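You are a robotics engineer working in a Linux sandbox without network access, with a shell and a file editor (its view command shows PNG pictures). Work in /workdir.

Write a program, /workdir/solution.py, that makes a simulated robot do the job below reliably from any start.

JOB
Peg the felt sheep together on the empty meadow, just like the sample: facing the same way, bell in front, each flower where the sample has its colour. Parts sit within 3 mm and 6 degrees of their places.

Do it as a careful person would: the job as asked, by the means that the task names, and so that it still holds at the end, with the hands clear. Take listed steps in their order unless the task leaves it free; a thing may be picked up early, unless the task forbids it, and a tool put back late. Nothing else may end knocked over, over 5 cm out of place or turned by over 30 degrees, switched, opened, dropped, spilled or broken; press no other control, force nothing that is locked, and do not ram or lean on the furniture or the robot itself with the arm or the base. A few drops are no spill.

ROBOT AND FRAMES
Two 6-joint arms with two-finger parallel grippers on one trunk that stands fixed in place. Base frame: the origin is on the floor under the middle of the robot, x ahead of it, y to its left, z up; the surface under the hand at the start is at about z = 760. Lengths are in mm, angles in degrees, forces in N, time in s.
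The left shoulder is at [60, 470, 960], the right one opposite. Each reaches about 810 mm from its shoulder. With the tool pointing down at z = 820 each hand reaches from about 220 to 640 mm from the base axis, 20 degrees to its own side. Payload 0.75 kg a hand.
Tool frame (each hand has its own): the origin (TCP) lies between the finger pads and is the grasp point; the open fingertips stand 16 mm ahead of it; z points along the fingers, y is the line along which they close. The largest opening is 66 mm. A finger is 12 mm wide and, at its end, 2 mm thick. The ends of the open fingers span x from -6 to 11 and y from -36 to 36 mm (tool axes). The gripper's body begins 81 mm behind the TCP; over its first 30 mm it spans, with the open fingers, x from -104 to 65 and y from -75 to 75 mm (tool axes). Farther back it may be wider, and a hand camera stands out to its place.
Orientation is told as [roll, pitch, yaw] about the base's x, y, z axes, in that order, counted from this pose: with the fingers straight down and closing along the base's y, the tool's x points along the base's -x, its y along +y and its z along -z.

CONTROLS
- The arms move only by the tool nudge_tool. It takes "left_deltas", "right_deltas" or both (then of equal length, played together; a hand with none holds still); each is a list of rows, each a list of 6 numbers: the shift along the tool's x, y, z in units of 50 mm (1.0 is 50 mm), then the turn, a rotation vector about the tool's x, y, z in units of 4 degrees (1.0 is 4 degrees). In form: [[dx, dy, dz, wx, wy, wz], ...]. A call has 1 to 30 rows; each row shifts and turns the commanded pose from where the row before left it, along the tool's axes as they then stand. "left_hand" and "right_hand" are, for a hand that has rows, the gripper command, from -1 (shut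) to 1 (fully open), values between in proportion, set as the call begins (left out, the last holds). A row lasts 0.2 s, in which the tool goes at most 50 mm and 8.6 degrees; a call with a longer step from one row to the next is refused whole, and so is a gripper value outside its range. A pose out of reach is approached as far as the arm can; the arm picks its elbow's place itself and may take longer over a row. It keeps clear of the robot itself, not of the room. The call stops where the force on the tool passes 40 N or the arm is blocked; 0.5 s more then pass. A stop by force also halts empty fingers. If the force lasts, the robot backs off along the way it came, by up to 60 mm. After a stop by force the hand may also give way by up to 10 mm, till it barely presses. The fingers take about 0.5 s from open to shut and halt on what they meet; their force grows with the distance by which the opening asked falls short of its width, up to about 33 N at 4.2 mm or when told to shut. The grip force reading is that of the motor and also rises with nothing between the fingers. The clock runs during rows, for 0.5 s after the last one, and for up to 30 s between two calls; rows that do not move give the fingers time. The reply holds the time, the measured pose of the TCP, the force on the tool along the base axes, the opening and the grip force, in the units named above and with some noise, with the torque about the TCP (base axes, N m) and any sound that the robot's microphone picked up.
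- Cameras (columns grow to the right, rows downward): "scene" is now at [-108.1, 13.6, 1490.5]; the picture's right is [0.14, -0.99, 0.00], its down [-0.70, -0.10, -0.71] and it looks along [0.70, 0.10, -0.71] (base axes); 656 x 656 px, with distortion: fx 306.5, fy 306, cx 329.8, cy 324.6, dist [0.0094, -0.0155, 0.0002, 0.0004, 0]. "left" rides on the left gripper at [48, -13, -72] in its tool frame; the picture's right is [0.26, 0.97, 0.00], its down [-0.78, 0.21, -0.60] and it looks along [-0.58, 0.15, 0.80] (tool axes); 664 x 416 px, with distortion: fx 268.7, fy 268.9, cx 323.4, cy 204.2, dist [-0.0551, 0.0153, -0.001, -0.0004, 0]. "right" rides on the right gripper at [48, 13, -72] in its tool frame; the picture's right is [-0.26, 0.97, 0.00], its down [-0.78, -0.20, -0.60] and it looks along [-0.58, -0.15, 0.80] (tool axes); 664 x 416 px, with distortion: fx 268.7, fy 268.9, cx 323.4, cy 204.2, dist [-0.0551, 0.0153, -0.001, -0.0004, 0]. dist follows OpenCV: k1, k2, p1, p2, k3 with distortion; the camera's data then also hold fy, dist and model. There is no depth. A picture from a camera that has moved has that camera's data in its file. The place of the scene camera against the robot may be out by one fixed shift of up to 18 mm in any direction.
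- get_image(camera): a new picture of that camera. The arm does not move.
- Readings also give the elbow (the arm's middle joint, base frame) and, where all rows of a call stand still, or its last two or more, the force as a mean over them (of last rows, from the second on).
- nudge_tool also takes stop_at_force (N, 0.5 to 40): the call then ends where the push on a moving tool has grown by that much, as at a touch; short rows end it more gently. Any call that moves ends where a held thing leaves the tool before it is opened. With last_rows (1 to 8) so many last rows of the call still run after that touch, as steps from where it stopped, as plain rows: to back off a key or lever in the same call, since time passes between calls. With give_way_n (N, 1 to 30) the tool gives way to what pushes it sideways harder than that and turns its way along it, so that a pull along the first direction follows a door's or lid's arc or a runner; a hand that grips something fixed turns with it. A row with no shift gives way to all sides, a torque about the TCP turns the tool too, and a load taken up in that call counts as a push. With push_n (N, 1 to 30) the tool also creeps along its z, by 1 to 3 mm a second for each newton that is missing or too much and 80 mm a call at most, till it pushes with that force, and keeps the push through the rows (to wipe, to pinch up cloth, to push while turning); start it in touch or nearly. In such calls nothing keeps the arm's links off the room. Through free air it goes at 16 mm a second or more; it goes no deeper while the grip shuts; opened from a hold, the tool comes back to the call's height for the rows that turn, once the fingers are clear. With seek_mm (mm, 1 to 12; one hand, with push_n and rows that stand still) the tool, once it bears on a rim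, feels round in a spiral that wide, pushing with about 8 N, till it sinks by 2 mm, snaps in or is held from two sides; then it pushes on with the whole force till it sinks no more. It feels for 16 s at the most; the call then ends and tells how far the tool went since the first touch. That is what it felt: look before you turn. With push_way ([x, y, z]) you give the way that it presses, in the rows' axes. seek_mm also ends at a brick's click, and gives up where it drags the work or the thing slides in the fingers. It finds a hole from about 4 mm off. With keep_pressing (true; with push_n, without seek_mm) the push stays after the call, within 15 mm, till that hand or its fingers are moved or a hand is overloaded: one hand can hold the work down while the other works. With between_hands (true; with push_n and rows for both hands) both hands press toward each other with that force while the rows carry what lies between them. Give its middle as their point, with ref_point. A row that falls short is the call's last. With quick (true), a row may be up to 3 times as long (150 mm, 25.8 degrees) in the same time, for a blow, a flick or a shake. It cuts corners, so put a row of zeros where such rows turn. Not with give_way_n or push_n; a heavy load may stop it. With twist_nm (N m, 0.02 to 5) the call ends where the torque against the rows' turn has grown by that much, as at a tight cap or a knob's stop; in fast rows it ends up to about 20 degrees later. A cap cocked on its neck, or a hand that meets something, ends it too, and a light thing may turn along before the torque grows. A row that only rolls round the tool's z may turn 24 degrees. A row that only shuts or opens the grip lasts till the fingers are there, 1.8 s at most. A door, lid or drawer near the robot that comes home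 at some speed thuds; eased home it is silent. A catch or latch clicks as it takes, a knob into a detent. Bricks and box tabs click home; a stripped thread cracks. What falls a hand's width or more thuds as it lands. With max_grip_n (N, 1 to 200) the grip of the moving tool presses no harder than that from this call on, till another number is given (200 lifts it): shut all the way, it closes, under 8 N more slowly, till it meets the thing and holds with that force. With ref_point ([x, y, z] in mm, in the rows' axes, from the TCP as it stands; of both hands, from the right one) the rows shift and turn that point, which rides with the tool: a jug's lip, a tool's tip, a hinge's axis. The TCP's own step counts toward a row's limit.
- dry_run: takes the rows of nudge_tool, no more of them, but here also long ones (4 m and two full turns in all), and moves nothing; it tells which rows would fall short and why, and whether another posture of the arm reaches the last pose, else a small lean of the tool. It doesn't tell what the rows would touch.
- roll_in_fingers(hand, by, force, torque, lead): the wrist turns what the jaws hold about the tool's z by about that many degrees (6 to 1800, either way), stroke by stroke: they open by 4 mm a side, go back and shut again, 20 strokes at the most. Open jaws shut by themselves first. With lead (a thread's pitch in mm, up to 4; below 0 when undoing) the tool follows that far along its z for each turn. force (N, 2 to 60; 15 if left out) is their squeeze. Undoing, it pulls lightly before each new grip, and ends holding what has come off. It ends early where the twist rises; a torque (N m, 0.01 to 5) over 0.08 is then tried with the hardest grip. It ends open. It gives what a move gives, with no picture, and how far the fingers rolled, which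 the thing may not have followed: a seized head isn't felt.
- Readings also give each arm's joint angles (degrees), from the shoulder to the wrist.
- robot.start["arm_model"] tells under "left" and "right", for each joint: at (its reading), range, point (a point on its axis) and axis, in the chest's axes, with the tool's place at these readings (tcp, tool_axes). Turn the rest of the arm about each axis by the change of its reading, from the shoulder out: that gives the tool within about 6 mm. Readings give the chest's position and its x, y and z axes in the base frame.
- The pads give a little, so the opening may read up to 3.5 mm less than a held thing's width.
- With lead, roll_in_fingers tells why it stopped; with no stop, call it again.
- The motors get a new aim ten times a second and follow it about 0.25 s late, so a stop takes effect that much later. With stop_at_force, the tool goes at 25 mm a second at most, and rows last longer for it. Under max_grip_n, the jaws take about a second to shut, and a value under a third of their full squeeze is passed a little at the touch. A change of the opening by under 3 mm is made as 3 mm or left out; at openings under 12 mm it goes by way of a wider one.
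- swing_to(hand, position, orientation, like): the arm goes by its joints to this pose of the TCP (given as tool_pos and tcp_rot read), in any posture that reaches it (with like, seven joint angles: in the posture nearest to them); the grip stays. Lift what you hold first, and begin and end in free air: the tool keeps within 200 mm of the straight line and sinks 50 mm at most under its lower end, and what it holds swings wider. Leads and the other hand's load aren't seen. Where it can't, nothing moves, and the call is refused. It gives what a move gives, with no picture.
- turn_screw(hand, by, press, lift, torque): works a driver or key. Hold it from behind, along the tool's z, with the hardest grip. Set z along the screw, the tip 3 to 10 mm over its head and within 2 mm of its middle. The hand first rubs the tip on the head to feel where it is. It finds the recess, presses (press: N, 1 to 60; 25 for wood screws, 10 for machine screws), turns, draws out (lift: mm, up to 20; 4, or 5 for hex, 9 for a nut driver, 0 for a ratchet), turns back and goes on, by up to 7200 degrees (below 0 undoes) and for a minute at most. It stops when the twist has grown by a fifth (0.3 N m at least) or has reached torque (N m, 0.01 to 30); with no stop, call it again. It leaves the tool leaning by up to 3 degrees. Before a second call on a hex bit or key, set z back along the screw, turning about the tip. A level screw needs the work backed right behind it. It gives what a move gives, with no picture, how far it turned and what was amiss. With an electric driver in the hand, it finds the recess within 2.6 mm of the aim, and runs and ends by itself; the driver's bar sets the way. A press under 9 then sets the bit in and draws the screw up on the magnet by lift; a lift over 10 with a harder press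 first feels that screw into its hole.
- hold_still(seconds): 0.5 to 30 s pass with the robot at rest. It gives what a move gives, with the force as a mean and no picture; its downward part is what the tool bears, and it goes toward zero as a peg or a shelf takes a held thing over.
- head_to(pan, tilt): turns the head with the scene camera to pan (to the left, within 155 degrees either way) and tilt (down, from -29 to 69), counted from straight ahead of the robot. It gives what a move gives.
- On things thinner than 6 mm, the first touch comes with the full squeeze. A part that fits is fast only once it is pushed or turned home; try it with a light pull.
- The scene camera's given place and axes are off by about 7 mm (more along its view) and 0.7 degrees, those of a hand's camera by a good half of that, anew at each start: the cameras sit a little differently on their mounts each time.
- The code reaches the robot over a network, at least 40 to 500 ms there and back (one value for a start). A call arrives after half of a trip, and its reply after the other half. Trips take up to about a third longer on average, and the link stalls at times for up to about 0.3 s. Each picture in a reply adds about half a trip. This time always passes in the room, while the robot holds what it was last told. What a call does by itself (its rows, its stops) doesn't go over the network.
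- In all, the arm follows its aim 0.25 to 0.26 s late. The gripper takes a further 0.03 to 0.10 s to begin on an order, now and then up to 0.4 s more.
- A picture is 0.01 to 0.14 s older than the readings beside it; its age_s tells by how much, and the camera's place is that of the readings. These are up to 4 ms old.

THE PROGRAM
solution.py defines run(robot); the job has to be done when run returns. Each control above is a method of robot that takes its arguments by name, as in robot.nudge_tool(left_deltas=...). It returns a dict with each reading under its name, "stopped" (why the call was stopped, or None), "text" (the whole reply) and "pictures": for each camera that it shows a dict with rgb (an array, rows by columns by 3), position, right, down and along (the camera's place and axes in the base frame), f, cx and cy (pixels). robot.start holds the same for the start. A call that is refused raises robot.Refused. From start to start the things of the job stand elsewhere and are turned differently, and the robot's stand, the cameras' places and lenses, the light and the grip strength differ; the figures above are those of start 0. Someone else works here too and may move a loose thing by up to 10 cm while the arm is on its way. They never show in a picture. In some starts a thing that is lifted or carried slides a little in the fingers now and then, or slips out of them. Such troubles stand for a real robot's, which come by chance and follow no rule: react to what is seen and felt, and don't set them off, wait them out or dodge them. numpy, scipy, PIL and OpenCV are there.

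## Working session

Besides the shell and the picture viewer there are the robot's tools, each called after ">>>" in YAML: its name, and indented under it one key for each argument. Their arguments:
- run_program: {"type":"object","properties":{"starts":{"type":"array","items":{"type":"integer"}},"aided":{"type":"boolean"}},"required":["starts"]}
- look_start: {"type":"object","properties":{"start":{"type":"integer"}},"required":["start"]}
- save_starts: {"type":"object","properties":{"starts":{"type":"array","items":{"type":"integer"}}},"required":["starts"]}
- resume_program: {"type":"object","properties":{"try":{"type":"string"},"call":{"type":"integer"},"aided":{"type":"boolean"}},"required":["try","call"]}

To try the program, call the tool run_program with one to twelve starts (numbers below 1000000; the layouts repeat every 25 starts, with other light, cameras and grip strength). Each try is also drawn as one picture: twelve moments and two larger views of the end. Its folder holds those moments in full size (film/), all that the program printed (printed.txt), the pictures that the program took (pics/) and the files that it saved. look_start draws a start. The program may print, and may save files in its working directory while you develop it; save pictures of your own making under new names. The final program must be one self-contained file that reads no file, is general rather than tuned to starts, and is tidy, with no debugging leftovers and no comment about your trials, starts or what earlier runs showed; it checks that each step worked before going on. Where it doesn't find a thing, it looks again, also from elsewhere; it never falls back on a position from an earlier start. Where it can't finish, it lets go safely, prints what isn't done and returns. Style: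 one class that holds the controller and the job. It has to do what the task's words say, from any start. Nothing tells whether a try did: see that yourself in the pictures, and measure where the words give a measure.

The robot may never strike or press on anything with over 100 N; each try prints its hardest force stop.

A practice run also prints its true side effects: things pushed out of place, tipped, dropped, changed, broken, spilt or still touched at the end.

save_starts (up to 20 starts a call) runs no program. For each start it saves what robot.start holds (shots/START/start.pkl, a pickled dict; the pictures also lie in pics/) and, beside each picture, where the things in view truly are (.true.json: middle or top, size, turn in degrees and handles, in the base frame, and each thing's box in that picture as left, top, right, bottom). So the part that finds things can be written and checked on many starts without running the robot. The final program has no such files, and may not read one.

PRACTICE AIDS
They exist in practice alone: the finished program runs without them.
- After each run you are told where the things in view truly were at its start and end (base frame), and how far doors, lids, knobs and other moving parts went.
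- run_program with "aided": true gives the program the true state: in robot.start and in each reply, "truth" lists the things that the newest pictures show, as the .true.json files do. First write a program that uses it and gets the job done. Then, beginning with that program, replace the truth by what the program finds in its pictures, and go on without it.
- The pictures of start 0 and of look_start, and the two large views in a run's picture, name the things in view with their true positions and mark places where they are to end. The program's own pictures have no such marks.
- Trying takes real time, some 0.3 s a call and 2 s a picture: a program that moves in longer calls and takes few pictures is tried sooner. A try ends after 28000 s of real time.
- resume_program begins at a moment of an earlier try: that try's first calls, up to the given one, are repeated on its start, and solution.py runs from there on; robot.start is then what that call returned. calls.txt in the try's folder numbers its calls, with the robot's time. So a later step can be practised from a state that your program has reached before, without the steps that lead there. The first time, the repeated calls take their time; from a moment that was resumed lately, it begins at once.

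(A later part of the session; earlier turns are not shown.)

```bash
cd /workdir; wc -l src/*.py dev/*.py | tail -60; cat src/e_motion.py
```

```text
   169 src/a_geom.py
   398 src/b_shapes.py
   385 src/c_vision.py
   250 src/e_motion.py
   232 src/f_survey.py
   115 src/g_plan.py
   283 src/h_job.py
    34 dev/base0.py
     8 dev/crop.py
    44 dev/dry.py
    16 dev/e1.py
   150 dev/e10.py
    24 dev/e2.py
    28 dev/e3.py
    48 dev/e4.py
    18 dev/e5.py
    85 dev/e6.py
   100 dev/e7.py
    35 dev/e8.py
    30 dev/e9.py
    27 dev/f1.py
    43 dev/f2.py
    79 dev/f3.py
    11 dev/f4.py
    21 dev/f5.py
    13 dev/f6.py
     8 dev/g1.py
    13 dev/g2.py
    17 dev/g3.py
    13 dev/j1.py
    20 dev/j2.py
    10 dev/j3.py
    19 dev/k1.py
    22 dev/k2.py
    31 dev/kin.py
   144 dev/lib.py
    30 dev/logger.py
    19 dev/mont.py
    33 dev/p1.py
    18 dev/p2.py
     9 dev/p3.py
     8 dev/p4.py
    13 dev/plot.py
     6 dev/q1.py
    10 dev/s1.py
    13 dev/t1.py
    11 dev/t10.py
    14 dev/t11.py
    16 dev/t2.py
    16 dev/t3.py
    17 dev/t4.py
    10 dev/t5.py
    37 dev/t6.py
    21 dev/t7.py
    47 dev/t8.py
     9 dev/t9.py
    72 dev/trace.py
    32 dev/vis0.py
  3404 total

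# ---------------------------------------------------------------- the robot and its job

GRIP_FRAME = shift(3.1, 0.0, -0.7)
CAMERA_MOUNT = {"left": twist([45.4, -13, -71.5, -31.15, -23.97, 72.42]),
                "right": twist([45.4, 13, -71.5, -25.68, -33.37, 100.78])}
JOINT_SAG = np.array([0.0, -0.65, 0.3, 0.0, 0.0, 0.0])
JOINT_FRICTION = np.array([0.37, 0.8, 0.4, 0.12, 0.12, 0.15])
OFFSET_DOUBT = np.array([2.0, 0.7, 0.7, 2.5, 2.5, 2.5])
LEVEL_DOUBT = (5, 5, 0.01, 0.01, 0.01, 8)
SURVEY_HEIGHT = 940.0
STANCES = [(0, 5, 0, 330, 140), (0, 35, 0, 260, 0), (40, 22, 30, 280, 0), (-40, 22, -30, 280, 0),
           (0, 15, 70, 310, 60), (0, 15, -70, 310, 60)]
SURE, LIKELY = 0.43, 0.31
RESTS_ON = {"body": ("leg",), "collar": ("body",), "head": ("collar", "body"), "ear": ("head",)}
MOST_LEAN, HOVER = 66.0, 35.0
OPEN_PLAY, RELEASE_PLAY = 11.0, 6.0
HOP, DETOUR = 2.5, 7.0
MISSES = [(0, 0)] * 3 + [tuple(spot[:2]) for radius, count in ((0.7, 5), (1.5, 8)) for spot in ring(radius, count=count)]
MOST_TRIES = 10
FINE_JOINTS = [1, 3, 4]
TRAVEL_HEIGHTS = (860.0, 900.0, 945.0, 990.0, 1040.0)
DODGES = np.array([[0, 0, 0, 0, 0, 0], [-8, -1, 0, 0, 0, 0], [0, -9, 16, 0, -7, 0], [-16, -7, 10, 0, -3, 0]], float)
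CAMERA_TURNS = np.array([pointing(azimuth, lean, spin) for azimuth in range(0, 360, 15)
                         for lean in (2, 15, 28, 40, 52) for spin in (-80, -40, 0, 40, 80, 180)])


class Trouble(Exception):
    """A step did not work."""


class SheepBuilder:
    """The controller of the two arms and the job that they do."""

    def __init__(self, robot):
        self.robot = robot
        self.arms = {hand: arm_geometry(robot.start, hand) for hand in HANDS}
        self.ground, self.rack = Thing(part=None), Thing(part=None)
        self.stages, self.seats, self.loose, self.fixtures, self.table, self.failures = [], [], [], [], [], []
        self.last_spot = np.array([450.0, 0.0, TABLE])
        self.note(robot.start)
        for hand, arm in self.arms.items():
            arm.offsets, arm.mount, arm.holds = np.zeros(6), CAMERA_MOUNT[hand], None
            arm.aim, arm.sag = read_pose(robot.start, hand), JOINT_SAG.copy()

    # ------------------------------------------------------------ the arms

    def note(self, reply):
        for hand, arm in self.arms.items():
            arm.joints = read_joints(arm, reply, hand)
            arm.opening = reply[hand + "_gripper_width"]
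            if getattr(arm, "holds", None):
                arm.holds.pose = self.tool_at(hand) @ arm.holds.in_hand

    def tool_at(self, hand, joints=None):
        """Where the point between the fingers truly is at these readings."""
        arm = self.arms[hand]
        return forward(arm, (arm.joints if joints is None else joints) + arm.offsets)[2] @ GRIP_FRAME

    def joints_for(self, hand, poses):
        arm = self.arms[hand]
        return inverse(arm, poses @ inv(GRIP_FRAME)) - arm.offsets

    def strain(self, hand, poses):
        """Grows as the arm nears a limit or a singular posture; infinite where it cannot go."""
        joints = self.joints_for(hand, poses)
        low, high = self.arms[hand].range.T
        room = np.minimum(joints - np.maximum(low + 6, [-99, -99, 24, -125, 10, -999]),
                          np.minimum(high - [6, 1.5, 6, 6, 6, 6], [99, 99, 150, 125, 999, 999]) - joints)
        with np.errstate(invalid="ignore"):
            return np.where(np.all(room > 0, -1), np.sum(ramp(room, np.array([20, 6, 20, 20, 20, 20]), 0) ** 2, -1), np.inf)

    def limbs(self, hand, joints=None):
        """The gripper and the forearm as things."""
        arm = self.arms[hand]
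        joints = arm.joints if joints is None else joints
        return [place(gripper(round(arm.opening * 2) / 2), self.tool_at(hand, joints)),
                place(FOREARM, forward(arm, joints + arm.offsets)[1])]

    def obstacles(self):
        """Points on everything that stands on the table."""
        return np.concatenate([np.zeros((0, 3))] + [cloud(thing) for thing in self.things])

    def other_arm(self, hand):
        held = self.arms[OTHER[hand]].holds
        return np.concatenate([cloud(limb) for limb in self.limbs(OTHER[hand]) + [held] * bool(held)])

    def room(self, hand, joints, points, enough=40.0):
        """How far the arm and what it holds stay from these points and from the table."""
        limbs, held = self.limbs(hand, joints), self.arms[hand].holds
        if held:
            limbs.append(place(held.shape, limbs[0].pose @ held.in_hand))
        return min(min(clearance(limb.shape, limb.pose, points, enough), lowest(limb.shape, limb.pose) - TABLE)
                   for limb in limbs)

    # ------------------------------------------------------------ moving

    def follow(self, hand, path, pace=30.0, free=True):
        """Drive the joints along a path.

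        Each joint is aimed beyond its goal by what its sag and friction hold back, and is then left in the middle
        of its friction. In free air, what a joint falls short by corrects its sag."""
        arm = self.arms[hand]
        path = np.vstack([arm.joints, path])
        way, aims = np.zeros(6), []
        for before, after in zip(path, path[1:]):
            way = np.where(np.abs(after - before) > 0.004, np.sign(after - before), way)
            aims.append(after + arm.sag + way * JOINT_FRICTION)
        rows, aim = [], arm.aim
        for goal in forward(arm, aims + aims[-1:] * 3 + [path[-1] + arm.sag])[2]:
            step = difference(goal, aim)
            count = int(max(norm(step[:3]) / pace, norm(step[3:]) / 7.5)) + 1
            for pose in [blend(aim, goal, (k + 1) / count) for k in range(count)]:
                rows.append((untwist(inv(aim) @ pose) / [50, 50, 50, 4, 4, 4]).tolist())
                aim = pose
        for first in range(0, len(rows), 30):
            reply = self.robot.nudge_tool(**{hand + "_deltas": rows[first:first + 30]})
            self.note(reply)
            if reply["stopped"]:
                arm.aim = read_pose(reply, hand)
                raise Trouble(f"the {hand} arm was stopped: {reply['stopped']}")
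        arm.aim = aim
        if free:
            arm.sag += np.clip(path[-1] - arm.joints, -0.8, 0.8) * (0.6 if np.ptp(path, axis=0).max() > 3 else
                                                                    [0.8, 0.5, 0.8, 0.3, 0.3, 0.3])

    def line(self, hand, start, goal, pace):
        step = difference(goal, start)
        count = int(max(norm(step[:3]), 3 * norm(step[3:])) / pace) + 1
        return self.joints_for(hand, np.array([blend(start, goal, (k + 1) / count) for k in range(count)]))

    def straight(self, hand, pose, pace=6.0, free=True):
        """Move the tool along a straight line, at so many mm a row."""
        path = self.line(hand, self.tool_at(hand), pose, pace)
        if not np.isfinite(path).all():
            raise Trouble(f"the {hand} arm cannot reach")
        self.follow(hand, path, free=free)

    def edge(self, hand, point, targets, free=True):
        """Lead a point of the tool through nearby targets by the shoulder and the wrist alone.

        The other joints stay stuck in their friction, so they add no error."""
        joints, path = self.arms[hand].joints, []
        for target in targets:
            for _ in range(2):
                here, *moved = carry(self.tool_at(hand, joints + np.r_[np.zeros((1, 6)), 0.01 * np.eye(6)[FINE_JOINTS]]),
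                                     [point])[:, 0]
                joints = joints + np.linalg.solve((moved - here).T / 0.01, target - here) @ np.eye(6)[FINE_JOINTS]
            path.append(joints)
        self.follow(hand, path, free=free)

    def routes(self, hand, goal):
        """Joint paths to a goal: straight if it is near, else over the work, ever higher and wider."""
        arm = self.arms[hand]

        def chain(*stops):
            return np.vstack([np.linspace(a, b, int(np.max(np.abs(b - a) / [2.2, 2, 3, 5, 5, 7])) + 2)[1:]
                              for a, b in zip(stops, stops[1:]) if np.any(a != b)] or [stops[0]])

        if norm((self.tool_at(hand, goal) - self.tool_at(hand))[:3, 3]) < 90:
            yield chain(arm.joints, goal)
        for dodge, height in itertools.product(DODGES, TRAVEL_HEIGHTS):
            level = np.vstack([arm.joints + dodge, chain(arm.joints + dodge, goal + dodge)])
            reach = self.tool_at(hand, level)[:, :3, 3] - arm.shoulder
            rise = np.arcsin((height - arm.shoulder[2]) / norm(reach)) - np.arcsin(reach[:, 2] / norm(reach))
            high = level - np.outer(np.degrees(np.maximum(rise, 0)), [0, 1, 0, 0, 0, 0])
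            yield np.vstack([chain(arm.joints, level[0], high[0])[:-1], high, chain(high[-1], level[-1], goal)])

    def free_route(self, hand, goal, points, margin=22.0):
        """The first route that keeps the margin, or less near its ends where those have less."""
        ends = [self.arms[hand].joints, goal]
        rooms = [self.room(hand, end, points, margin) - 3 for end in ends]
        for path in self.routes(hand, goal):
            spots = self.tool_at(hand, path)[:, :3, 3]
            needed = np.min([room + 0.1 * norm(spots - self.tool_at(hand, end)[:3, 3])
                             for room, end in zip(rooms, ends)] + [np.full(len(path), margin)], 0)
            if all(self.room(hand, joints, points, margin) >= need for joints, need in zip(path, needed)):
                return path
        return None

    def travel(self, hand, pose):
        """Go to a pose through free air; the other arm makes way if it must and its hand is empty."""
        goal = self.joints_for(hand, pose)
        if not np.isfinite(goal).all():
            raise Trouble(f"the {hand} arm cannot reach")
        other = self.other_arm(hand)
        path = self.free_route(hand, goal, np.r_[self.obstacles(), other]) if self.room(hand, goal, other) > 20 else None
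        if path is None and not self.arms[OTHER[hand]].holds:
            self.park(OTHER[hand])
            path = self.free_route(hand, goal, self.obstacles())
        if path is None:
            raise Trouble(f"the {hand} arm has no free way")
        self.follow(hand, path, 45.0)

    def park(self, hand):
        side = 1 if hand == "left" else -1
        goal = self.joints_for(hand, shift(330, 350 * side, 1030) @ pointing(-25 * side, 10))
        if np.abs(goal - self.arms[hand].joints).max() > 4:
            points = np.r_[self.obstacles(), self.other_arm(hand)]
            path = self.free_route(hand, goal, points)
            if path is None:
                path = max(self.routes(hand, goal), key=lambda way: min(self.room(hand, at, points) for at in way[2:]))
            self.follow(hand, path, 45.0)

    def grip(self, hand, opening, **options):
        """Open or shut the fingers with the arm at rest."""
        options[hand + "_hand"] = float(np.clip(2 * opening / FULL_OPEN - 1, -1, 1))
        self.note(self.robot.nudge_tool(**{hand + "_deltas": [[0.0] * 6] * 3}, **options))

    # ------------------------------------------------------------ looking

    def look(self, hand):
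        view = make_view(self.robot.get_image(camera=hand)["pictures"][hand], np.eye(4))
        view.hand, view.joints, view.others = hand, self.arms[hand].joints, self.limbs(OTHER[hand])
        view.own = self.limbs(hand)[0].shape[:4]
        return self.aimed(view)

    def aimed(self, view):
        """Give a view its camera's pose and the fingers that block it, as the arm is now known."""
        tool = self.tool_at(view.hand, view.joints)
        view.pose, view.fingers = tool @ self.arms[view.hand].mount, [place(view.own, tool)] + view.others
        return view

    def viewpoint(self, hand, sights, distance, penalty, seen=()):
        """A pose from which the hand's camera has a clear view of these points, and its cost.

        The penalty rates the direction from the points to the camera; the seen things do not count as in the way."""
        arm, target = self.arms[hand], np.mean(sights, 0)
        poses, costs = [], []
        for angle, farther in itertools.product((14, 32, 48), (1.0, 1.25, 1.55)):
            back = CAMERA_TURNS[:, :3, :3] @ turn("y", -angle)[:3, 2] * -1
            pose = CAMERA_TURNS.copy()
            pose[:, :3, 3] = target + back * distance * farther - pose[:, :3, :3] @ arm.mount[:3, 3]
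            effort = np.abs(np.nan_to_num(self.joints_for(hand, pose)) - arm.joints)[:, 3:].sum(1) / 500
            poses.append(pose)
            costs.append(self.strain(hand, pose) + penalty(back) + 1.5 * (farther - 1) + effort)
        poses, costs = np.concatenate(poses), np.concatenate(costs)
        costs[lowest(gripper(FULL_OPEN), poses) < TABLE + 40] = np.inf
        points, other = self.obstacles(), self.other_arm(hand)
        screens = [thing for thing in self.things if thing not in seen] + self.limbs(OTHER[hand])
        best = (None, np.inf)
        for k in np.argsort(costs)[:400]:
            if costs[k] >= best[1]:
                break
            joints, eye = self.joints_for(hand, poses[k]), carry(poses[k], arm.mount[:3, 3])
            if self.room(hand, joints, other, 30) >= 30 and self.room(hand, joints, points, 20) >= 20:
                cost = costs[k] + 4 * hidden(eye, sights, screens + [place(gripper(FULL_OPEN)[:4], poses[k])]).mean()
                if cost < best[1] and self.free_route(hand, joints, np.r_[points, other]) is not None:
                    best = (poses[k], cost)
        return best
```

```bash
cd /workdir; cat src/h_job.py
```

```text
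    # ------------------------------------------------------------ handling a part

    def above(self, hand, pose, least_lift):
        """The pose, raised till the gripper is clear with its fingers wide open or with what they hold."""
        held = self.arms[hand].holds
        points = np.r_[finger_points(pose, self.arms[hand].opening if held else FULL_OPEN), carry(pose, BODY_POINTS)]
        if held:
            points = np.r_[points, cloud(place(held.shape, pose @ held.in_hand))]
        return shift(z=max(least_lift, -headroom(relief(self.things), points)[MARGINS.index(10 if held else 5.5)])) @ pose

    def spot(self, views, part, doubt, reach):
        """Find a part again near where it was."""
        found = recognise(views, part.shape, [part.pose], self.scene_round(part.pose[:3, 3], part), part.floor, doubt, reach)
        if found.rating < LIKELY:
            raise Trouble(f"the {part.kind} part is not where it should be")
        part.pose = found.pose

    def pick(self, way):
        """Take a part, looking at it from afar and from near, and lift it clear."""
        hand, part, arm = way.hand, way.part, self.arms[way.hand]
        self.last_spot, planned = part.pose[:3, 3], part.pose
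        self.travel(hand, self.above(hand, part.pose @ way.pose @ shift(z=-15), HOVER))
        far = self.look(hand)
        self.spot([far], part, (5, 5, 1.5, 2, 2, 6), 14)
        if norm((part.pose - planned)[:3, 3]) > 10:
            return False
        self.grip(hand, way.width + OPEN_PLAY)
        self.straight(hand, withdrawn(part.pose @ way.pose, 14), 8)
        views = [self.look(hand), far]
        self.spot(views[:1], part, (2, 2, 1.5, 1, 1, 3), 4)
        part.doubt = np.array([2, 2, 2.5, 2, 2, 4])
        fit(views, [part], self.scene_round(part.pose[:3, 3], part), (4, 2.5, 2),
            loose_rig(views, part.pose[:3, 3], (0.7, 0.7, 0.7, 0.15, 0.15, 0.15)))
        tool = part.pose @ way.pose
        self.straight(hand, withdrawn(tool, 4), 5)
        self.edge(hand, np.zeros(3), [withdrawn(tool, 2)[:3, 3], tool[:3, 3]], free=False)
        in_hand = inv(self.tool_at(hand)) @ part.pose
        self.grip(hand, 0, max_grip_n=KINDS[part.kind].squeeze)
        if not 0.4 * way.width < arm.opening < way.width + 4:
            self.release(hand, way.width + OPEN_PLAY)
            raise Trouble(f"the fingers missed the {part.kind} part")
        self.loose.remove(part)
        part.in_hand = shift(y=-carry(in_hand, way.point)[1]) @ in_hand
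        part.pivot = inv(part.in_hand) @ shift(*carry(part.in_hand, way.point))
        part.width, part.floor, arm.holds = way.width, -np.inf, part
        if arm.opening < way.width - 2.5:
            part.shape = squashed(part.shape, way.point, way.pose[:3, 1], (arm.opening + 1) / way.width)
        self.straight(hand, shift(z=14) @ self.tool_at(hand), 4, free=False)
        self.straight(hand, self.above(hand, self.tool_at(hand), 16), 8)
        self.check_hold(hand)
        return True

    def check_hold(self, hand):
        """See how the part sits in the fingers, which may have turned it."""
        part, view = self.arms[hand].holds, self.look(hand)
        scene, tries = self.scene_round(part.pose[:3, 3]), []
        for angle in (0, -18, 18):
            trial = place(part.shape, part.pose @ part.pivot @ turn("y", angle) @ inv(part.pivot), (1, 0.5, 1, 4, 8, 4))
            trial.pivot = part.pivot
            fit([view], [trial], scene, (8, 5, 3, 2))
            tries.append((rate([view], trial, scene) * (0.85 if angle else 1), trial.pose))
        part.pose = max(tries, key=lambda found: found[0])[1]
        part.in_hand = inv(self.tool_at(hand)) @ part.pose

    def release(self, hand, opening):
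        """Open the fingers, draw them up and away, and open them fully."""
        arm = self.arms[hand]
        part, arm.holds = arm.holds, None
        if part:
            part.shape, part.pivot = SHAPES[part.kind], shift(*SHAPES[part.kind][0].centre)
            self.loose.append(part)
        self.grip(hand, opening)
        self.straight(hand, withdrawn(self.tool_at(hand), 14), 4, free=False)
        self.straight(hand, self.above(hand, self.tool_at(hand) @ shift(z=-15), 15), 8)
        self.grip(hand, FULL_OPEN)

    def put_down(self, hand, rest):
        part = self.arms[hand].holds
        if rest.seat:
            return self.insert(hand, rest.seat, np.eye(4))
        tool = rest.pose @ inv(part.in_hand)
        self.travel(hand, self.above(hand, tool, 25))
        self.straight(hand, shift(z=5) @ tool)
        self.edge(hand, np.zeros(3), [tool[:3, 3] + [0, 0, z] for z in (3, 1, -1)], free=False)
        self.release(hand, part.width + RELEASE_PLAY)
        middle = carry(rest.pose, KINDS[part.kind].middle)
        tilts = KINDS[part.kind].usual + KINDS[part.kind].fallen * (part.kind in ("ear", "tuft"))
        self.loose.remove(part)
        found = self.recognise_part([self.look(hand)], part.kind, resting(part.kind, tilts, middle, self.level_at(middle)), reach=12)
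        if found.rating < LIKELY:
            raise Trouble(f"the {part.kind} part is not where it was put")
        self.loose.append(found)

    def group_of(self, seat):
        """The meadow or the rack that a seat belongs to, and all that stands on it."""
        if seat.base is not self.rack:
            return self.built
        return [self.rack.part] + [part for part in self.loose if self.level_at(part.pose[:3, 3]) == TABLE + RACK_TOP]

    def watch(self, hand, seat):
        """Set the other hand's camera where it sees the part meet its seat from the side."""
        side, part = self.tool_at(hand)[:3, 1], self.arms[hand].holds
        tip = carry(part.pose, seat.tip)
        sights = np.r_[mouth(seat) + ring(7, z=1, count=6), tip + ring(7, z=4, count=6), [tip + [0, 0, 12]]]
        pose, _ = self.viewpoint(OTHER[hand], sights, 140, lambda back: 2 * (1 - np.abs(back @ side)) + 3 * np.abs(back[:, 2] - 0.4),
                                 [seat.base.part])
        if pose is not None:
            self.travel(OTHER[hand], pose)

    def measure(self, hand, seat, part):
        """Fit the work, and then a seat's base and the part at it, to the pictures of both hands."""
        views = [self.look(hand), self.look(OTHER[hand])]
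        base, centre = seat.base.part, mouth(seat)
        group = [thing for thing in self.group_of(seat) if thing is not part]
        others = self.scene_round(centre, part, *group)
        whole = place(merged(group, group[0].pose), group[0].pose, (4, 4, 3, 1, 1, 2))
        whole.pivot = shift(*carry(inv(whole.pose), centre))
        fit(views, [whole], others + [part], (14, 8, 4), loose_rig(views, centre, (3, 3, 3, 0.4, 0.4, 0.4)))
        move_with(group, whole.pose)
        if seat.kind == "body" or base is group[0]:
            base, rest = whole, []
            whole.doubt = np.array([1.5, 1.5, 1.5, 0.5, 0.5, 1])
        else:
            rest = [place(merged([thing for thing in group if thing is not base], whole.pose), whole.pose, [1e-3] * 6)]
            base.doubt = np.array([1.5, 1.5, 0.7, 1.5, 1.5, 2.5])
        held = self.arms[hand].holds
        if not held:
            part.pose = seat_pose(seat) @ part.on_seat
        part.doubt = np.array([1.5, 0.7, 1.5, 3, 6, 3] if held else [1.5, 1.5, 3, 4, 4, 4])
        fit(views, [base, part] + rest, others, (8, 5, 3, 2), loose_rig(views, centre, (1.5, 1.5, 1.5, 0.3, 0.3, 0.3)))
        move_with(group, whole.pose)
        if held:
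            part.in_hand = inv(self.tool_at(hand)) @ part.pose
        return views

    def insert(self, hand, seat, symmetry):
        """Bring the held part over a seat, try it lightly till it goes in, lower it and let go."""
        part = self.arms[hand].holds

        def tool(height):
            return shift(z=height) @ seat_pose(seat) @ symmetry @ inv(part.in_hand)

        def tip_height():
            return (carry(part.pose, seat.tip) - mouth(seat))[2]

        def lead(heights, miss=(0, 0), free=False):
            self.edge(hand, carry(part.in_hand, seat.tip), [mouth(seat, height) + [*miss, 0] for height in heights], free)

        self.last_spot = mouth(seat)
        self.travel(hand, self.above(hand, tool(seat.depth), 25))
        self.straight(hand, tool(seat.depth + 9))
        self.watch(hand, seat)
        self.measure(hand, seat, part)
        for count, miss in enumerate(MISSES):
            if count % 4 == 0:
                cost, short = room_cost(relief(self.things), tool(0), part.width, RELEASE_PLAY, seat.depth - seat.peck + 1)
                if not np.isfinite(cost):
                    raise Trouble(f"the {part.kind} part sits badly in the fingers")
                self.straight(hand, tool(seat.depth + 4), 3)
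                self.measure(hand, seat, part)
            lead([2], miss, free=True)
            lead([1, -1, -seat.peck], miss)
            if tip_height() < 1.5 - seat.peck:
                self.measure(hand, seat, part)
                if tip_height() < -1.5:
                    break
        else:
            raise Trouble(f"the {part.kind} part does not go in")
        lead(np.linspace(tip_height(), (short or -1) - seat.depth, int(seat.depth / 2.5) + 1)[1:])
        self.release(hand, part.width + RELEASE_PLAY)
        part.on_seat = symmetry
        part.pose, part.floor = seat_pose(seat) @ symmetry, seat_floor(seat)
        views = self.measure(hand, seat, part)
        group = self.group_of(seat)
        move_with(group, shift(*group[0].pose[:2, 3], TABLE) @ turn("z", heading(group[0].pose[:2, 0])))
        return views

    # ------------------------------------------------------------ the job

    def held_way(self, hand, seat, onward):
        """How the part in the fingers goes on: into its seat with one of its symmetries, or to a rest."""
        part = self.arms[hand].holds
        hold = Record(pose=inv(part.in_hand)[None], point=part.pivot[None, :3, 3], width=np.array([part.width]), cost=np.zeros(1))
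        costs = self.seat_costs(hand, relief(self.things), seat, hold)[:, 0] if seat else np.array([np.inf])
        way = Record(cost=costs.min(), rest=None, symmetry=symmetries(part.kind)[np.argmin(costs)])
        if way.cost > HOP + 2 + least(onward, GRASPS[part.kind].cost):
            way = min(way, self.best_rest(part, {hand: hold}, onward), key=lambda way: way.cost)
        return way

    def advance(self, seat):
        """Take a part and put it into a seat, or down where it can be taken better."""
        onward = self.onward_costs(seat, self.things)
        way = self.choose_way(seat, onward)
        if not np.isfinite(way.cost):
            raise Trouble(f"no {seat.kind} part is in reach")
        self.failures.append((seat.kind, way.pose))
        if self.pick(way):
            onward = self.held_way(way.hand, seat, onward)
            if not np.isfinite(onward.cost):
                raise Trouble(f"the {seat.kind} part has nowhere to go")
            if onward.rest:
                self.put_down(way.hand, onward.rest)
            else:
                self.insert(way.hand, seat, onward.symmetry)
                distance, angle = seat_error(seat, way.part.pose)
                if way.part.match < 0.3 or distance > 3 or angle > 10:
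                    raise Trouble(f"the {seat.kind} part does not sit well")
                self.loose.remove(way.part)
                seat.part = way.part
        self.failures.pop()

    def fetch_early(self, part):
        """Bring a part nearer if the growing sheep would stand in the way to it."""
        seat = [seat for seat in self.seats if seat.kind == part.kind][-1]
        sheep = [stand_in(other) for other in self.seats[:self.seats.index(seat)]]
        picks = self.pick_costs(part)
        if least(self.pick_costs(part, sheep)) > least(picks) + 2:
            way = self.detour(part, picks, self.onward_costs(seat, self.built + sheep), sheep)
            if np.isfinite(way.cost) and self.pick(way):
                self.put_down(way.hand, way.rest)

    def let_go(self):
        """Put down what a hand still holds, and leave both hands open and clear."""
        for hand, arm in self.arms.items():
            part = arm.holds
            if part and arm.opening > 3:
                with contextlib.suppress(Trouble):
                    self.straight(hand, self.above(hand, self.tool_at(hand), 20), free=False)
                    self.check_hold(hand)
                    seat = next(seat for seat in self.seats if seat.kind == part.kind and not seat.part)
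                    way = self.held_way(hand, None, self.onward_costs(seat, self.things))
                    if way.rest:
                        self.put_down(hand, way.rest)
            if arm.holds and arm.opening <= 3:
                self.last_spot, arm.holds = part.pose[:3, 3], None
            if arm.opening < FULL_OPEN - 3:
                self.release(hand, arm.opening + RELEASE_PLAY)

    def attempt(self, step, *arguments):
        """Do a step; if it does not work, let go and take stock again."""
        try:
            step(*arguments)
        except Trouble as trouble:
            print(f"{trouble}; looking again")
            self.let_go()
            self.take_stock(self.overview(self.ground.part.pose[:3, 3], STANCES[:4]))

    def next_seat(self):
        """The first empty seat that has all that it rests on, and has not been given up."""
        for seat in self.seats:
            needs = RESTS_ON.get(seat.kind, ())
            if not seat.part and seat.base.part and seat.tries < MOST_TRIES and all(
                    other.part for other in self.seats if other.kind in needs):
                return seat
        return None

    def work(self):
        self.take_stock(self.begin())
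        self.seats = sum((self.order_of(stage) for stage in self.stages[:1]), []) + sum(self.stages[1:], [])
        for part in [part for part in self.loose if part.kind not in RACKED]:
            if part in self.loose:
                self.attempt(self.fetch_early, part)
        while seat := self.next_seat():
            if seat.kind == "ear" and not any(other.tries for other in self.seats if other.kind == "ear"):
                first = self.seats.index(seat)
                self.seats[first:first + 2] = self.order_of(self.seats[first:first + 2])
                seat = self.seats[first]
            seat.tries += 1
            self.attempt(self.advance, seat)


def run(robot):
    builder = SheepBuilder(robot)
    try:
        builder.work()
    except Trouble as trouble:
        print(trouble)
    builder.let_go()
    for hand in HANDS:
        builder.park(hand)
    missing = [seat.kind for seat in builder.seats if not seat.part]
    print("not done: " + ", ".join(missing) if missing else "the sheep is finished")
```

```bash
cd /workdir; cat src/f_survey.py src/g_plan.py
```

```text
    # ------------------------------------------------------------ taking stock

    def stance(self, hand, target, swing, lean, spin, distance, back):
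        """A pose high above the work from which the hand's camera takes in the target and what is round it."""
        arm, side = self.arms[hand], 1 if hand == "left" else -1
        outward = heading(target - arm.shoulder)
        pose = pointing(outward + swing * side, lean, spin * side)
        pose[:3, 3] = target - [back, 0, 0] - pose[:3, :3] @ (turn("y", -22)[:3, 2] * distance + arm.mount[:3, 3])
        pose[2, 3] += max(0, SURVEY_HEIGHT - lowest(gripper(FULL_OPEN), pose))
        poses = np.array([shift(*turn("z", outward)[:3, 0] * -step) @ pose for step in range(0, 400, 10)])
        return poses[np.argmin(np.maximum(self.strain(hand, poses), 0.9))]

    def overview(self, target, stances):
        views = []
        for hand in HANDS:
            self.park(OTHER[hand])
            for stance in stances:
                self.travel(hand, self.stance(hand, target, *stance))
                views.append(self.look(hand))
        return views

    def rough_meadows(self):
        """Rough poses of what may be the empty meadow, as the head sees it from one way after another."""
        for pan, tilt in ((0, 45), (25, 50), (-25, 50), (0, 30)):
            for hand in HANDS:
                self.park(hand)
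            self.robot.head_to(pan=pan, tilt=tilt)
            picture = self.robot.get_image(camera="scene")["pictures"]["scene"]
            for patch in green_patches(make_view(picture, given_camera(picture)))[:1]:
                yield patch.pose

    def find_mount(self, hand, views):
        """Where the hand's camera sits, from the fingers in its pictures."""
        rig = Record(doubt=np.array([6, 6, 6, 0.4, 0.4, 0.4]), poses=lambda state: len(views) * [
            shift(*state[:3]) @ CAMERA_MOUNT[hand] @ twist(np.r_[0, 0, 0, state[3:]])])
        for view in views:
            view.pose, view.fingers = CAMERA_MOUNT[hand], []
        fit(views, [place(views[0].own, np.eye(4), [1e-3] * 6)], searches=(40, 25, 12, 6, 3, 2), rig=rig)
        self.arms[hand].mount = views[0].pose

    def calibrate(self, views, things, searches, others=()):
        """Fit these things together with the errors of the joint readings."""
        begin = np.concatenate([self.arms[hand].offsets for hand in HANDS])

        def poses(state):
            for hand, offsets in zip(HANDS, (begin + state).reshape(2, 6)):
                self.arms[hand].offsets = offsets
            return [self.aimed(view).pose for view in views]

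        fit(views, things, others, searches, Record(doubt=np.tile(OFFSET_DOUBT, 2), poses=poses))

    def calibrate_on_meadow(self, views, rough):
        """Calibrate cameras and arms; the meadow's rim is fitted first, then its holes either way round."""
        for hand, arm in self.arms.items():
            arm.offsets = np.zeros(6)
            self.find_mount(hand, [view for view in views if view.hand == hand])
        rim = place(MEADOW[:2], rough, (30, 30, 0.01, 0.01, 0.01, 15))
        self.calibrate(views, [rim], (45, 30, 18, 10, 5))
        tries = [place(MEADOW, rim.pose @ turn("z", angle), LEVEL_DOUBT) for angle in (0, 180)]
        for meadow in tries:
            fit(views, [meadow], searches=(5, 3))
        self.ground.part = max(tries, key=lambda thing: thing.match)
        self.calibrate(views, [self.ground.part], (4, 2.5))
        return self.ground.part.match > 0.7

    def read_sample(self, views):
        """Learn from the sample which colour goes where and which way the sheep faces."""
        spots = [spots_of(views, colour, TABLE + 43, 10)[:3] for colour in COLOURS]
        fits = [(*align(FLOWER_HOLES, [seen[k] for k in order]), [COLOURS[k] for k in order])
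                for seen in itertools.product(*spots) for order in itertools.permutations(range(4))]
        pose, errors, colours = min(fits, key=lambda found: found[1].max(), default=(None, np.array([np.inf]), None))
        if errors.max() > 4:
            return False
        ground = Thing(part=place(MEADOW, pose))
        ways = [sum(sheep_seats(ground, colours, facing), []) for facing in (0, 180)]
        heads = np.array([[carry(seat_pose(seat), KINDS["head"].middle) for seat in seats if seat.kind == "head"]
                          for seats in ways])
        facing = int(np.argmax(vote(views, "black", heads)))
        things = [ground.part] + [stand_in(seat) for seat in ways[facing]]
        points = carry(inv(pose), np.concatenate([cloud(thing)[::5] for thing in things]))
        self.fixtures = [place([piece(points[ConvexHull(points).vertices], None, like="sample")], pose)]
        self.stages = sheep_seats(self.ground, colours, 180 * facing)
        self.seats = sum(self.stages, [])
        return True

    def begin(self):
        """Find the meadow, calibrate the arms on it and read the sample."""
        for rough in self.rough_meadows():
            views = self.overview(carry(rough, [0, 0, MEADOW_TOP]), STANCES)
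            if self.calibrate_on_meadow(views, rough):
                break
        else:
            raise Trouble("the empty meadow is not in sight")
        for offset in ((130, -130, 0), (130, 130, 0), None):
            if self.read_sample(views):
                return views
            if offset:
                views += self.overview(self.ground.part.pose[:3, 3] + offset, STANCES[1:4])
        raise Trouble("the sample is not in sight")

    @property
    def built(self):
        return [seat.part for seat in [self.ground] + self.seats if seat.part]

    @property
    def things(self):
        return self.built + self.loose + self.fixtures + [self.rack.part] * bool(self.rack.part)

    def scene_round(self, point, *but, reach=190):
        return [thing for thing in self.things if thing not in but and norm(thing.pose[:2, 3] - point[:2]) < reach
                + 100 * (thing is self.rack.part)]

    def level_at(self, spot):
        """The height of the table, the rack or the meadow at a spot."""
        for support, top in ((self.rack.part, RACK_TOP), (self.ground.part, MEADOW_TOP)):
            if support and clearance(support.shape, support.pose, [[spot[0], spot[1], TABLE + 7]]) < 0:
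                return TABLE + top
        return TABLE

    def refind_meadow(self, views):
        old = self.ground.part.pose
        shape = merged(self.built, old)
        found = recognise(best_views(views, carry(old, [0, 0, 20]), []), shape, [old], [], doubt=LEVEL_DOUBT, reach=15)
        if found.rating < SURE:
            for spot in [spot for spot in spots_of(views, "grass", TABLE + MEADOW_TOP, 55)[:3]
                         if norm(spot - self.fixtures[0].pose[:3, 3]) > 90]:
                poses = [shift(*spot[:2], TABLE) @ turn("z", yaw) for yaw in range(0, 360, 15)]
                found = max(found, recognise(best_views(views, spot, []), shape, poses, [], doubt=LEVEL_DOUBT, reach=35),
                            key=lambda thing: thing.rating)
        if found.rating > LIKELY:
            move_with(self.built, found.pose)

    def check_seats(self, views):
        """See which parts are in their seats; one that sits badly counts as loose."""
        for seat in reversed(self.seats):
            later = self.seats[self.seats.index(seat) + 1:]
            if seat.part and not any(other.part and seat.kind in RESTS_ON.get(other.kind, ()) for other in later):
                old, seat.part = seat.part, None
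                poses = [old.pose] + [shift(z=z) @ old.pose for z in (5, 10)]
                part = self.recognise_part(views, seat.kind, poses, seat_floor(seat), (3, 3, 3, 4, 4, 4), 4)
                if part.rating > LIKELY:
                    distance, angle = seat_error(seat, part.pose)
                    if distance < 3.5 and angle < 9:
                        seat.part = old
                    else:
                        self.loose.append(part)

    def recognise_part(self, views, kind, poses, floor=-np.inf, doubt=(5, 5, 1.5, 2, 2, 12), reach=8):
        middle = carry(poses[0], KINDS[kind].middle)
        scene = self.scene_round(middle)
        part = recognise(best_views(views, middle, scene), SHAPES[kind], poses, scene, floor, doubt, reach)
        part.kind = kind
        if part.rating and not self.unclaimed(carry(part.pose, KINDS[kind].middle)):
            part.rating = 0.0
        return part

    def unclaimed(self, point):
        return all(clearance(thing.shape, thing.pose, [point]) > 2 for thing in self.things)

    def wanted(self, kind):
        return (sum(seat.kind == kind and not seat.part for seat in self.seats)
                - sum(part.kind == kind for part in self.loose))

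    def find_loose(self, views, kind, fallen):
        """Add the missing parts of a kind that rest in the usual way, or in any way and on anything."""
        info, found = KINDS[kind], []
        racked = kind in RACKED and not fallen
        tilts, doubt = (info.usual + info.fallen, (5, 5, 4, 12, 12, 12)) if fallen else (info.usual, (5, 5, 1.5, 2, 2, 12))
        heights = np.unique([round(carry(resting(kind, [tilt], np.zeros(2), 0, 360)[0], info.middle)[2] / 8) * 8
                             for tilt in tilts])
        for level, height in itertools.product((TABLE, TABLE + RACK_TOP, TABLE + MEADOW_TOP) if fallen else
                                               (TABLE + RACK_FLOOR * racked,), heights):
            spots = [spot for spot in spots_of(views, info.stuff, level + height, info.radius)
                     if self.unclaimed(spot) and (not fallen or self.level_at(spot) == level)]
            for spot in spots[:self.wanted(kind) + 3]:
                if self.wanted(kind) > 0:
                    poses = [pose for pose in resting(kind, tilts, spot, level)
                             if abs(carry(pose, info.middle)[2] - spot[2]) < 6]
                    part = self.recognise_part(views, kind, poses, TABLE + RACK_TOP + 2 if racked else -np.inf,
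                                               doubt, info.radius)
                    (self.loose if part.rating > SURE else found).append(part)
        for part in sorted(found, key=lambda part: -part.rating):
            if self.wanted(kind) > 0 and part.rating > LIKELY and self.unclaimed(carry(part.pose, info.middle)):
                self.loose.append(part)

    def find_rack(self):
        """The rack, from the legs and flowers that stand in it."""
        racked = [part for part in self.loose if part.kind in RACKED and np.isfinite(part.floor)]
        holes = [np.array(RACK_WIDE_HOLES if part.kind == "leg" else RACK_FLOWER_HOLES) for part in racked]
        spots = np.array([part.pose[:3, 3] for part in racked])
        best = []
        for i, j in itertools.combinations(range(len(racked)), 2):
            for pair in itertools.product(holes[i], holes[j]):
                local = carry(inv(align(pair, spots[[i, j]])[0]), spots)[:, :2]
                matches = [(hole, spot) for mine, at, spot in zip(holes, local, spots) for hole in mine if norm(hole - at) < 3]
                best = max(best, matches, key=len)
        if len(best) > 4 or (len(best) > 2 and not self.rack.part):
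            self.rack.part = place(RACK, align(*zip(*best))[0])

    def find_sign(self, views):
        for spot in [spot for spot in spots_of(views, "wool", TABLE + 14, 22) if self.unclaimed(spot)][:3]:
            poses = [shift(*spot[:2], TABLE) @ turn("z", yaw) for yaw in range(0, 180, 15)]
            sign = recognise(best_views(views, spot, self.things), SIGN, poses, self.things, reach=30)
            if sign.rating > LIKELY:
                self.fixtures[1:] = [sign]
                return

    def take_stock(self, views):
        """Find where everything is now, looking again from elsewhere while a part is missing."""
        middle = self.ground.part.pose[:3, 3]
        targets = [self.last_spot, middle + [-170, 0, 0], middle + [0, 200, 0], middle + [0, -200, 0]]
        known, self.loose = self.loose, []
        self.refind_meadow(views)
        self.check_seats(views)
        for old in known:
            part = self.recognise_part(views, old.kind, [old.pose], old.floor, reach=5)
            if part.rating > SURE and self.wanted(old.kind) > 0:
                self.loose.append(part)
        while True:
            for fallen, kind in itertools.product((False, True), KINDS):
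                if self.wanted(kind) > 0:
                    self.find_loose(views, kind, fallen)
                if kind == "leg":
                    self.find_rack()
            if not targets or not any(self.wanted(kind) > 0 for kind in KINDS):
                break
            views = views + self.overview(targets.pop(0), STANCES[1:4])
        if len(self.fixtures) < 2:
            self.find_sign(views)
        self.table += [thing.pose[:2, 3] for thing in self.things]
        return views

    # ------------------------------------------------------------ choosing grasps

    def reach_cost(self, hand, poses):
        """What it costs to hold the tool at these poses and a little above them."""
        flat, costs = poses.reshape(-1, 4, 4), np.full(poses.shape[:-2], np.inf).ravel()
        lean = angle_between(flat[:, :3, 2], np.array(DOWN))
        fair = np.flatnonzero(lean < MOST_LEAN)
        fair = fair[lowest(GRIPPER_BODY, flat[fair]) > TABLE + 5]
        costs[fair] = (self.strain(hand, flat[fair]) + 0.5 * self.strain(hand, shift(z=HOVER) @ flat[fair])
                       + (lean[fair] / 50) ** 2)
        return costs.reshape(poses.shape[:-2])

    def hold_costs(self, hand, land, poses, widths, play=OPEN_PLAY, spare=0.0):
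        """What it costs to hold these widths with the tool at these poses, among the things of a relief."""
        costs = self.reach_cost(hand, poses)
        fair = np.isfinite(costs)
        if fair.any():
            costs[fair] += room_cost(land, poses[fair], np.broadcast_to(widths, fair.shape)[fair], play, spare)[0]
        return costs

    def seat_costs(self, hand, land, seat, grasps):
        """What it costs to fill a seat with each of these grasps, for each of the part's symmetries."""
        tools = seat_pose(seat) @ symmetries(seat.kind)[:, None] @ grasps.pose
        keys = tools.reshape(-1, 16) @ np.sqrt(np.arange(2, 18))
        _, first, same = np.unique(keys.round(5), return_index=True, return_inverse=True)
        return self.hold_costs(hand, land, tools.reshape(-1, 4, 4)[first], grasps.width[first % len(grasps.width)],
                               RELEASE_PLAY, seat.depth - seat.peck)[same].reshape(tools.shape[:2])

    def onward_costs(self, seat, things):
        """For each hand, what it costs to fill a seat among these things with each grasp of its part."""
        land = relief(things)
        return {hand: self.seat_costs(hand, land, seat, GRASPS[seat.kind]).min(0) for hand in HANDS}

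    def own_costs(self, kind):
        """What each grasp of a kind costs by itself; one like a grasp that has failed costs more."""
        grasps = GRASPS[kind]
        return grasps.cost + sum(1.5 * ramp(norm((grasps.pose - pose)[:, :3, 1:3].reshape(-1, 6)), 0.6, 0.2)
                                 for failed, pose in self.failures if failed == kind)

    def pick_costs(self, part, also=()):
        """For each hand, what it costs to take a part with each grasp."""
        land, grasps = relief([thing for thing in self.things if thing is not part] + list(also)), GRASPS[part.kind]
        return {hand: self.hold_costs(hand, land, part.pose @ grasps.pose, grasps.width) + self.own_costs(part.kind)
                for hand in HANDS}

    def order_of(self, seats):
        """An order in which the seats filled earlier are least in the way."""
        def cost_as_last(seat):
            costs = self.onward_costs(seat, self.built + [stand_in(other) for other in seats if other is not seat])
            return least(costs, GRASPS[seat.kind].cost) + 0.5 * (seat.kind in COLOURS)

        seats, order = list(seats), []
        while len(seats) > 1:
            order.insert(0, min(seats, key=cost_as_last))
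            seats.remove(order[0])
        return seats + order

    def rests_for(self, part, land):
        """Free places where a part can be put down on its way: poses on the table or the rack, and seats in the rack."""
        kind, rack, rests = part.kind, self.rack.part, []
        if kind not in RACKED:
            table = ConvexHull(self.table).equations
            grid = np.stack(np.meshgrid(np.arange(200, 680, 35), np.arange(-330, 330, 35)), -1).reshape(-1, 2)
            spots = [(*spot, TABLE) for spot in grid[(grid @ table[:, :2].T + table[:, 2]).max(1) < -8]]
            if rack and kind in ("body", "head", "collar"):
                spots += list(carry(rack.pose, [(x, 0, RACK_TOP) for x in (19, 58, 96, 138)]))
            tilts = KINDS[kind].fallen if kind == "tuft" else KINDS[kind].usual
            poses = np.array([shift(*spot) for spot in spots])[:, None] @ resting(kind, tilts, np.zeros(2), 0, 15)
            free = headroom(land, carry(poses, thinned(SHAPES[kind], 12)))[..., MARGINS.index(10)] > -10.5
            rests += [Record(pose=pose, seat=None, cost=2.0 * (kind == "tuft")) for pose in poses[free]]
        holes = RACK_WIDE_HOLES if kind in ("leg", "ear") else RACK_NARROW_HOLES if kind in COLOURS + ("tuft",) else []
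        for hole, yaw in itertools.product(holes if rack else (), range(0, 360, 15)):
            seat = new_seat(kind, self.rack, shift(*hole, RACK_FLOOR + (kind == "ear")) @ turn("z", yaw), 9)
            if all(norm(thing.pose[:2, 3] - seat_pose(seat)[:2, 3]) > 30 for thing in self.loose if thing is not part):
                rests.append(Record(pose=seat_pose(seat), seat=seat, cost=1.0))
        return rests

    def best_rest(self, part, holds, onward, also=()):
        """The best way to put a part down so that it can be taken again for its seat.

        Each hand has its holds, and its costs of filling the seat. Where no rest leads on to the seat, one near the
        robot is best."""
        land = relief([thing for thing in self.things if thing is not part] + list(also))
        rests = self.rests_for(part, land)
        poses = np.array([rest.pose for rest in rests]).reshape(-1, 4, 4)
        onward = {hand: few(GRASPS[part.kind], costs + self.own_costs(part.kind)) for hand, costs in onward.items()}
        nearer = DETOUR + norm(poses[:, :2, 3] - [330, 0]) / 60
        reach = [np.min([(self.reach_cost(hand, poses[:, None] @ grasps.pose) + grasps.cost).min(1, initial=np.inf)
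                         for hand, grasps in ways.items()], 0) for ways in (holds, onward)]
        bounds = reach[0] + np.minimum(reach[1], nearer)

        def costs_at(q, ways):
            return {hand: self.hold_costs(hand, land, poses[q] @ grasps.pose, grasps.width) + grasps.cost
                    for hand, grasps in ways.items()}

        q, cost = cheapest(bounds + [rest.cost for rest in rests],
                           lambda q: least(costs_at(q, holds)) + min(least(costs_at(q, onward)), nearer[q]) - bounds[q])
        if q is None:
            return Record(cost=np.inf)
        return Record(**{**vars(best_way(part, holds, costs_at(q, holds))), "cost": cost + HOP, "rest": rests[q]})

    def detour(self, part, picks, onward, also=()):
        """The best way to take a part and put it down again."""
        return self.best_rest(part, {hand: few(GRASPS[part.kind], costs) for hand, costs in picks.items()}, onward, also)

    def choose_way(self, seat, onward):
        """The part, the hand and the grasp with which to begin filling a seat."""
        picks = {part: self.pick_costs(part) for part in self.loose if part.kind == seat.kind}
        best = min((best_way(part, dict.fromkeys(HANDS, GRASPS[seat.kind]), {hand: costs[hand] + onward[hand] for hand in HANDS})
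                    for part, costs in picks.items()), key=lambda way: way.cost, default=Record(cost=np.inf))
        for part in sorted(picks, key=lambda part: least(picks[part]))[:2]:
            if best.cost > HOP + 1 + least(picks[part]) + least(onward, GRASPS[seat.kind].cost):
                best = min(best, self.detour(part, picks[part], onward), key=lambda way: way.cost)
        return best
```

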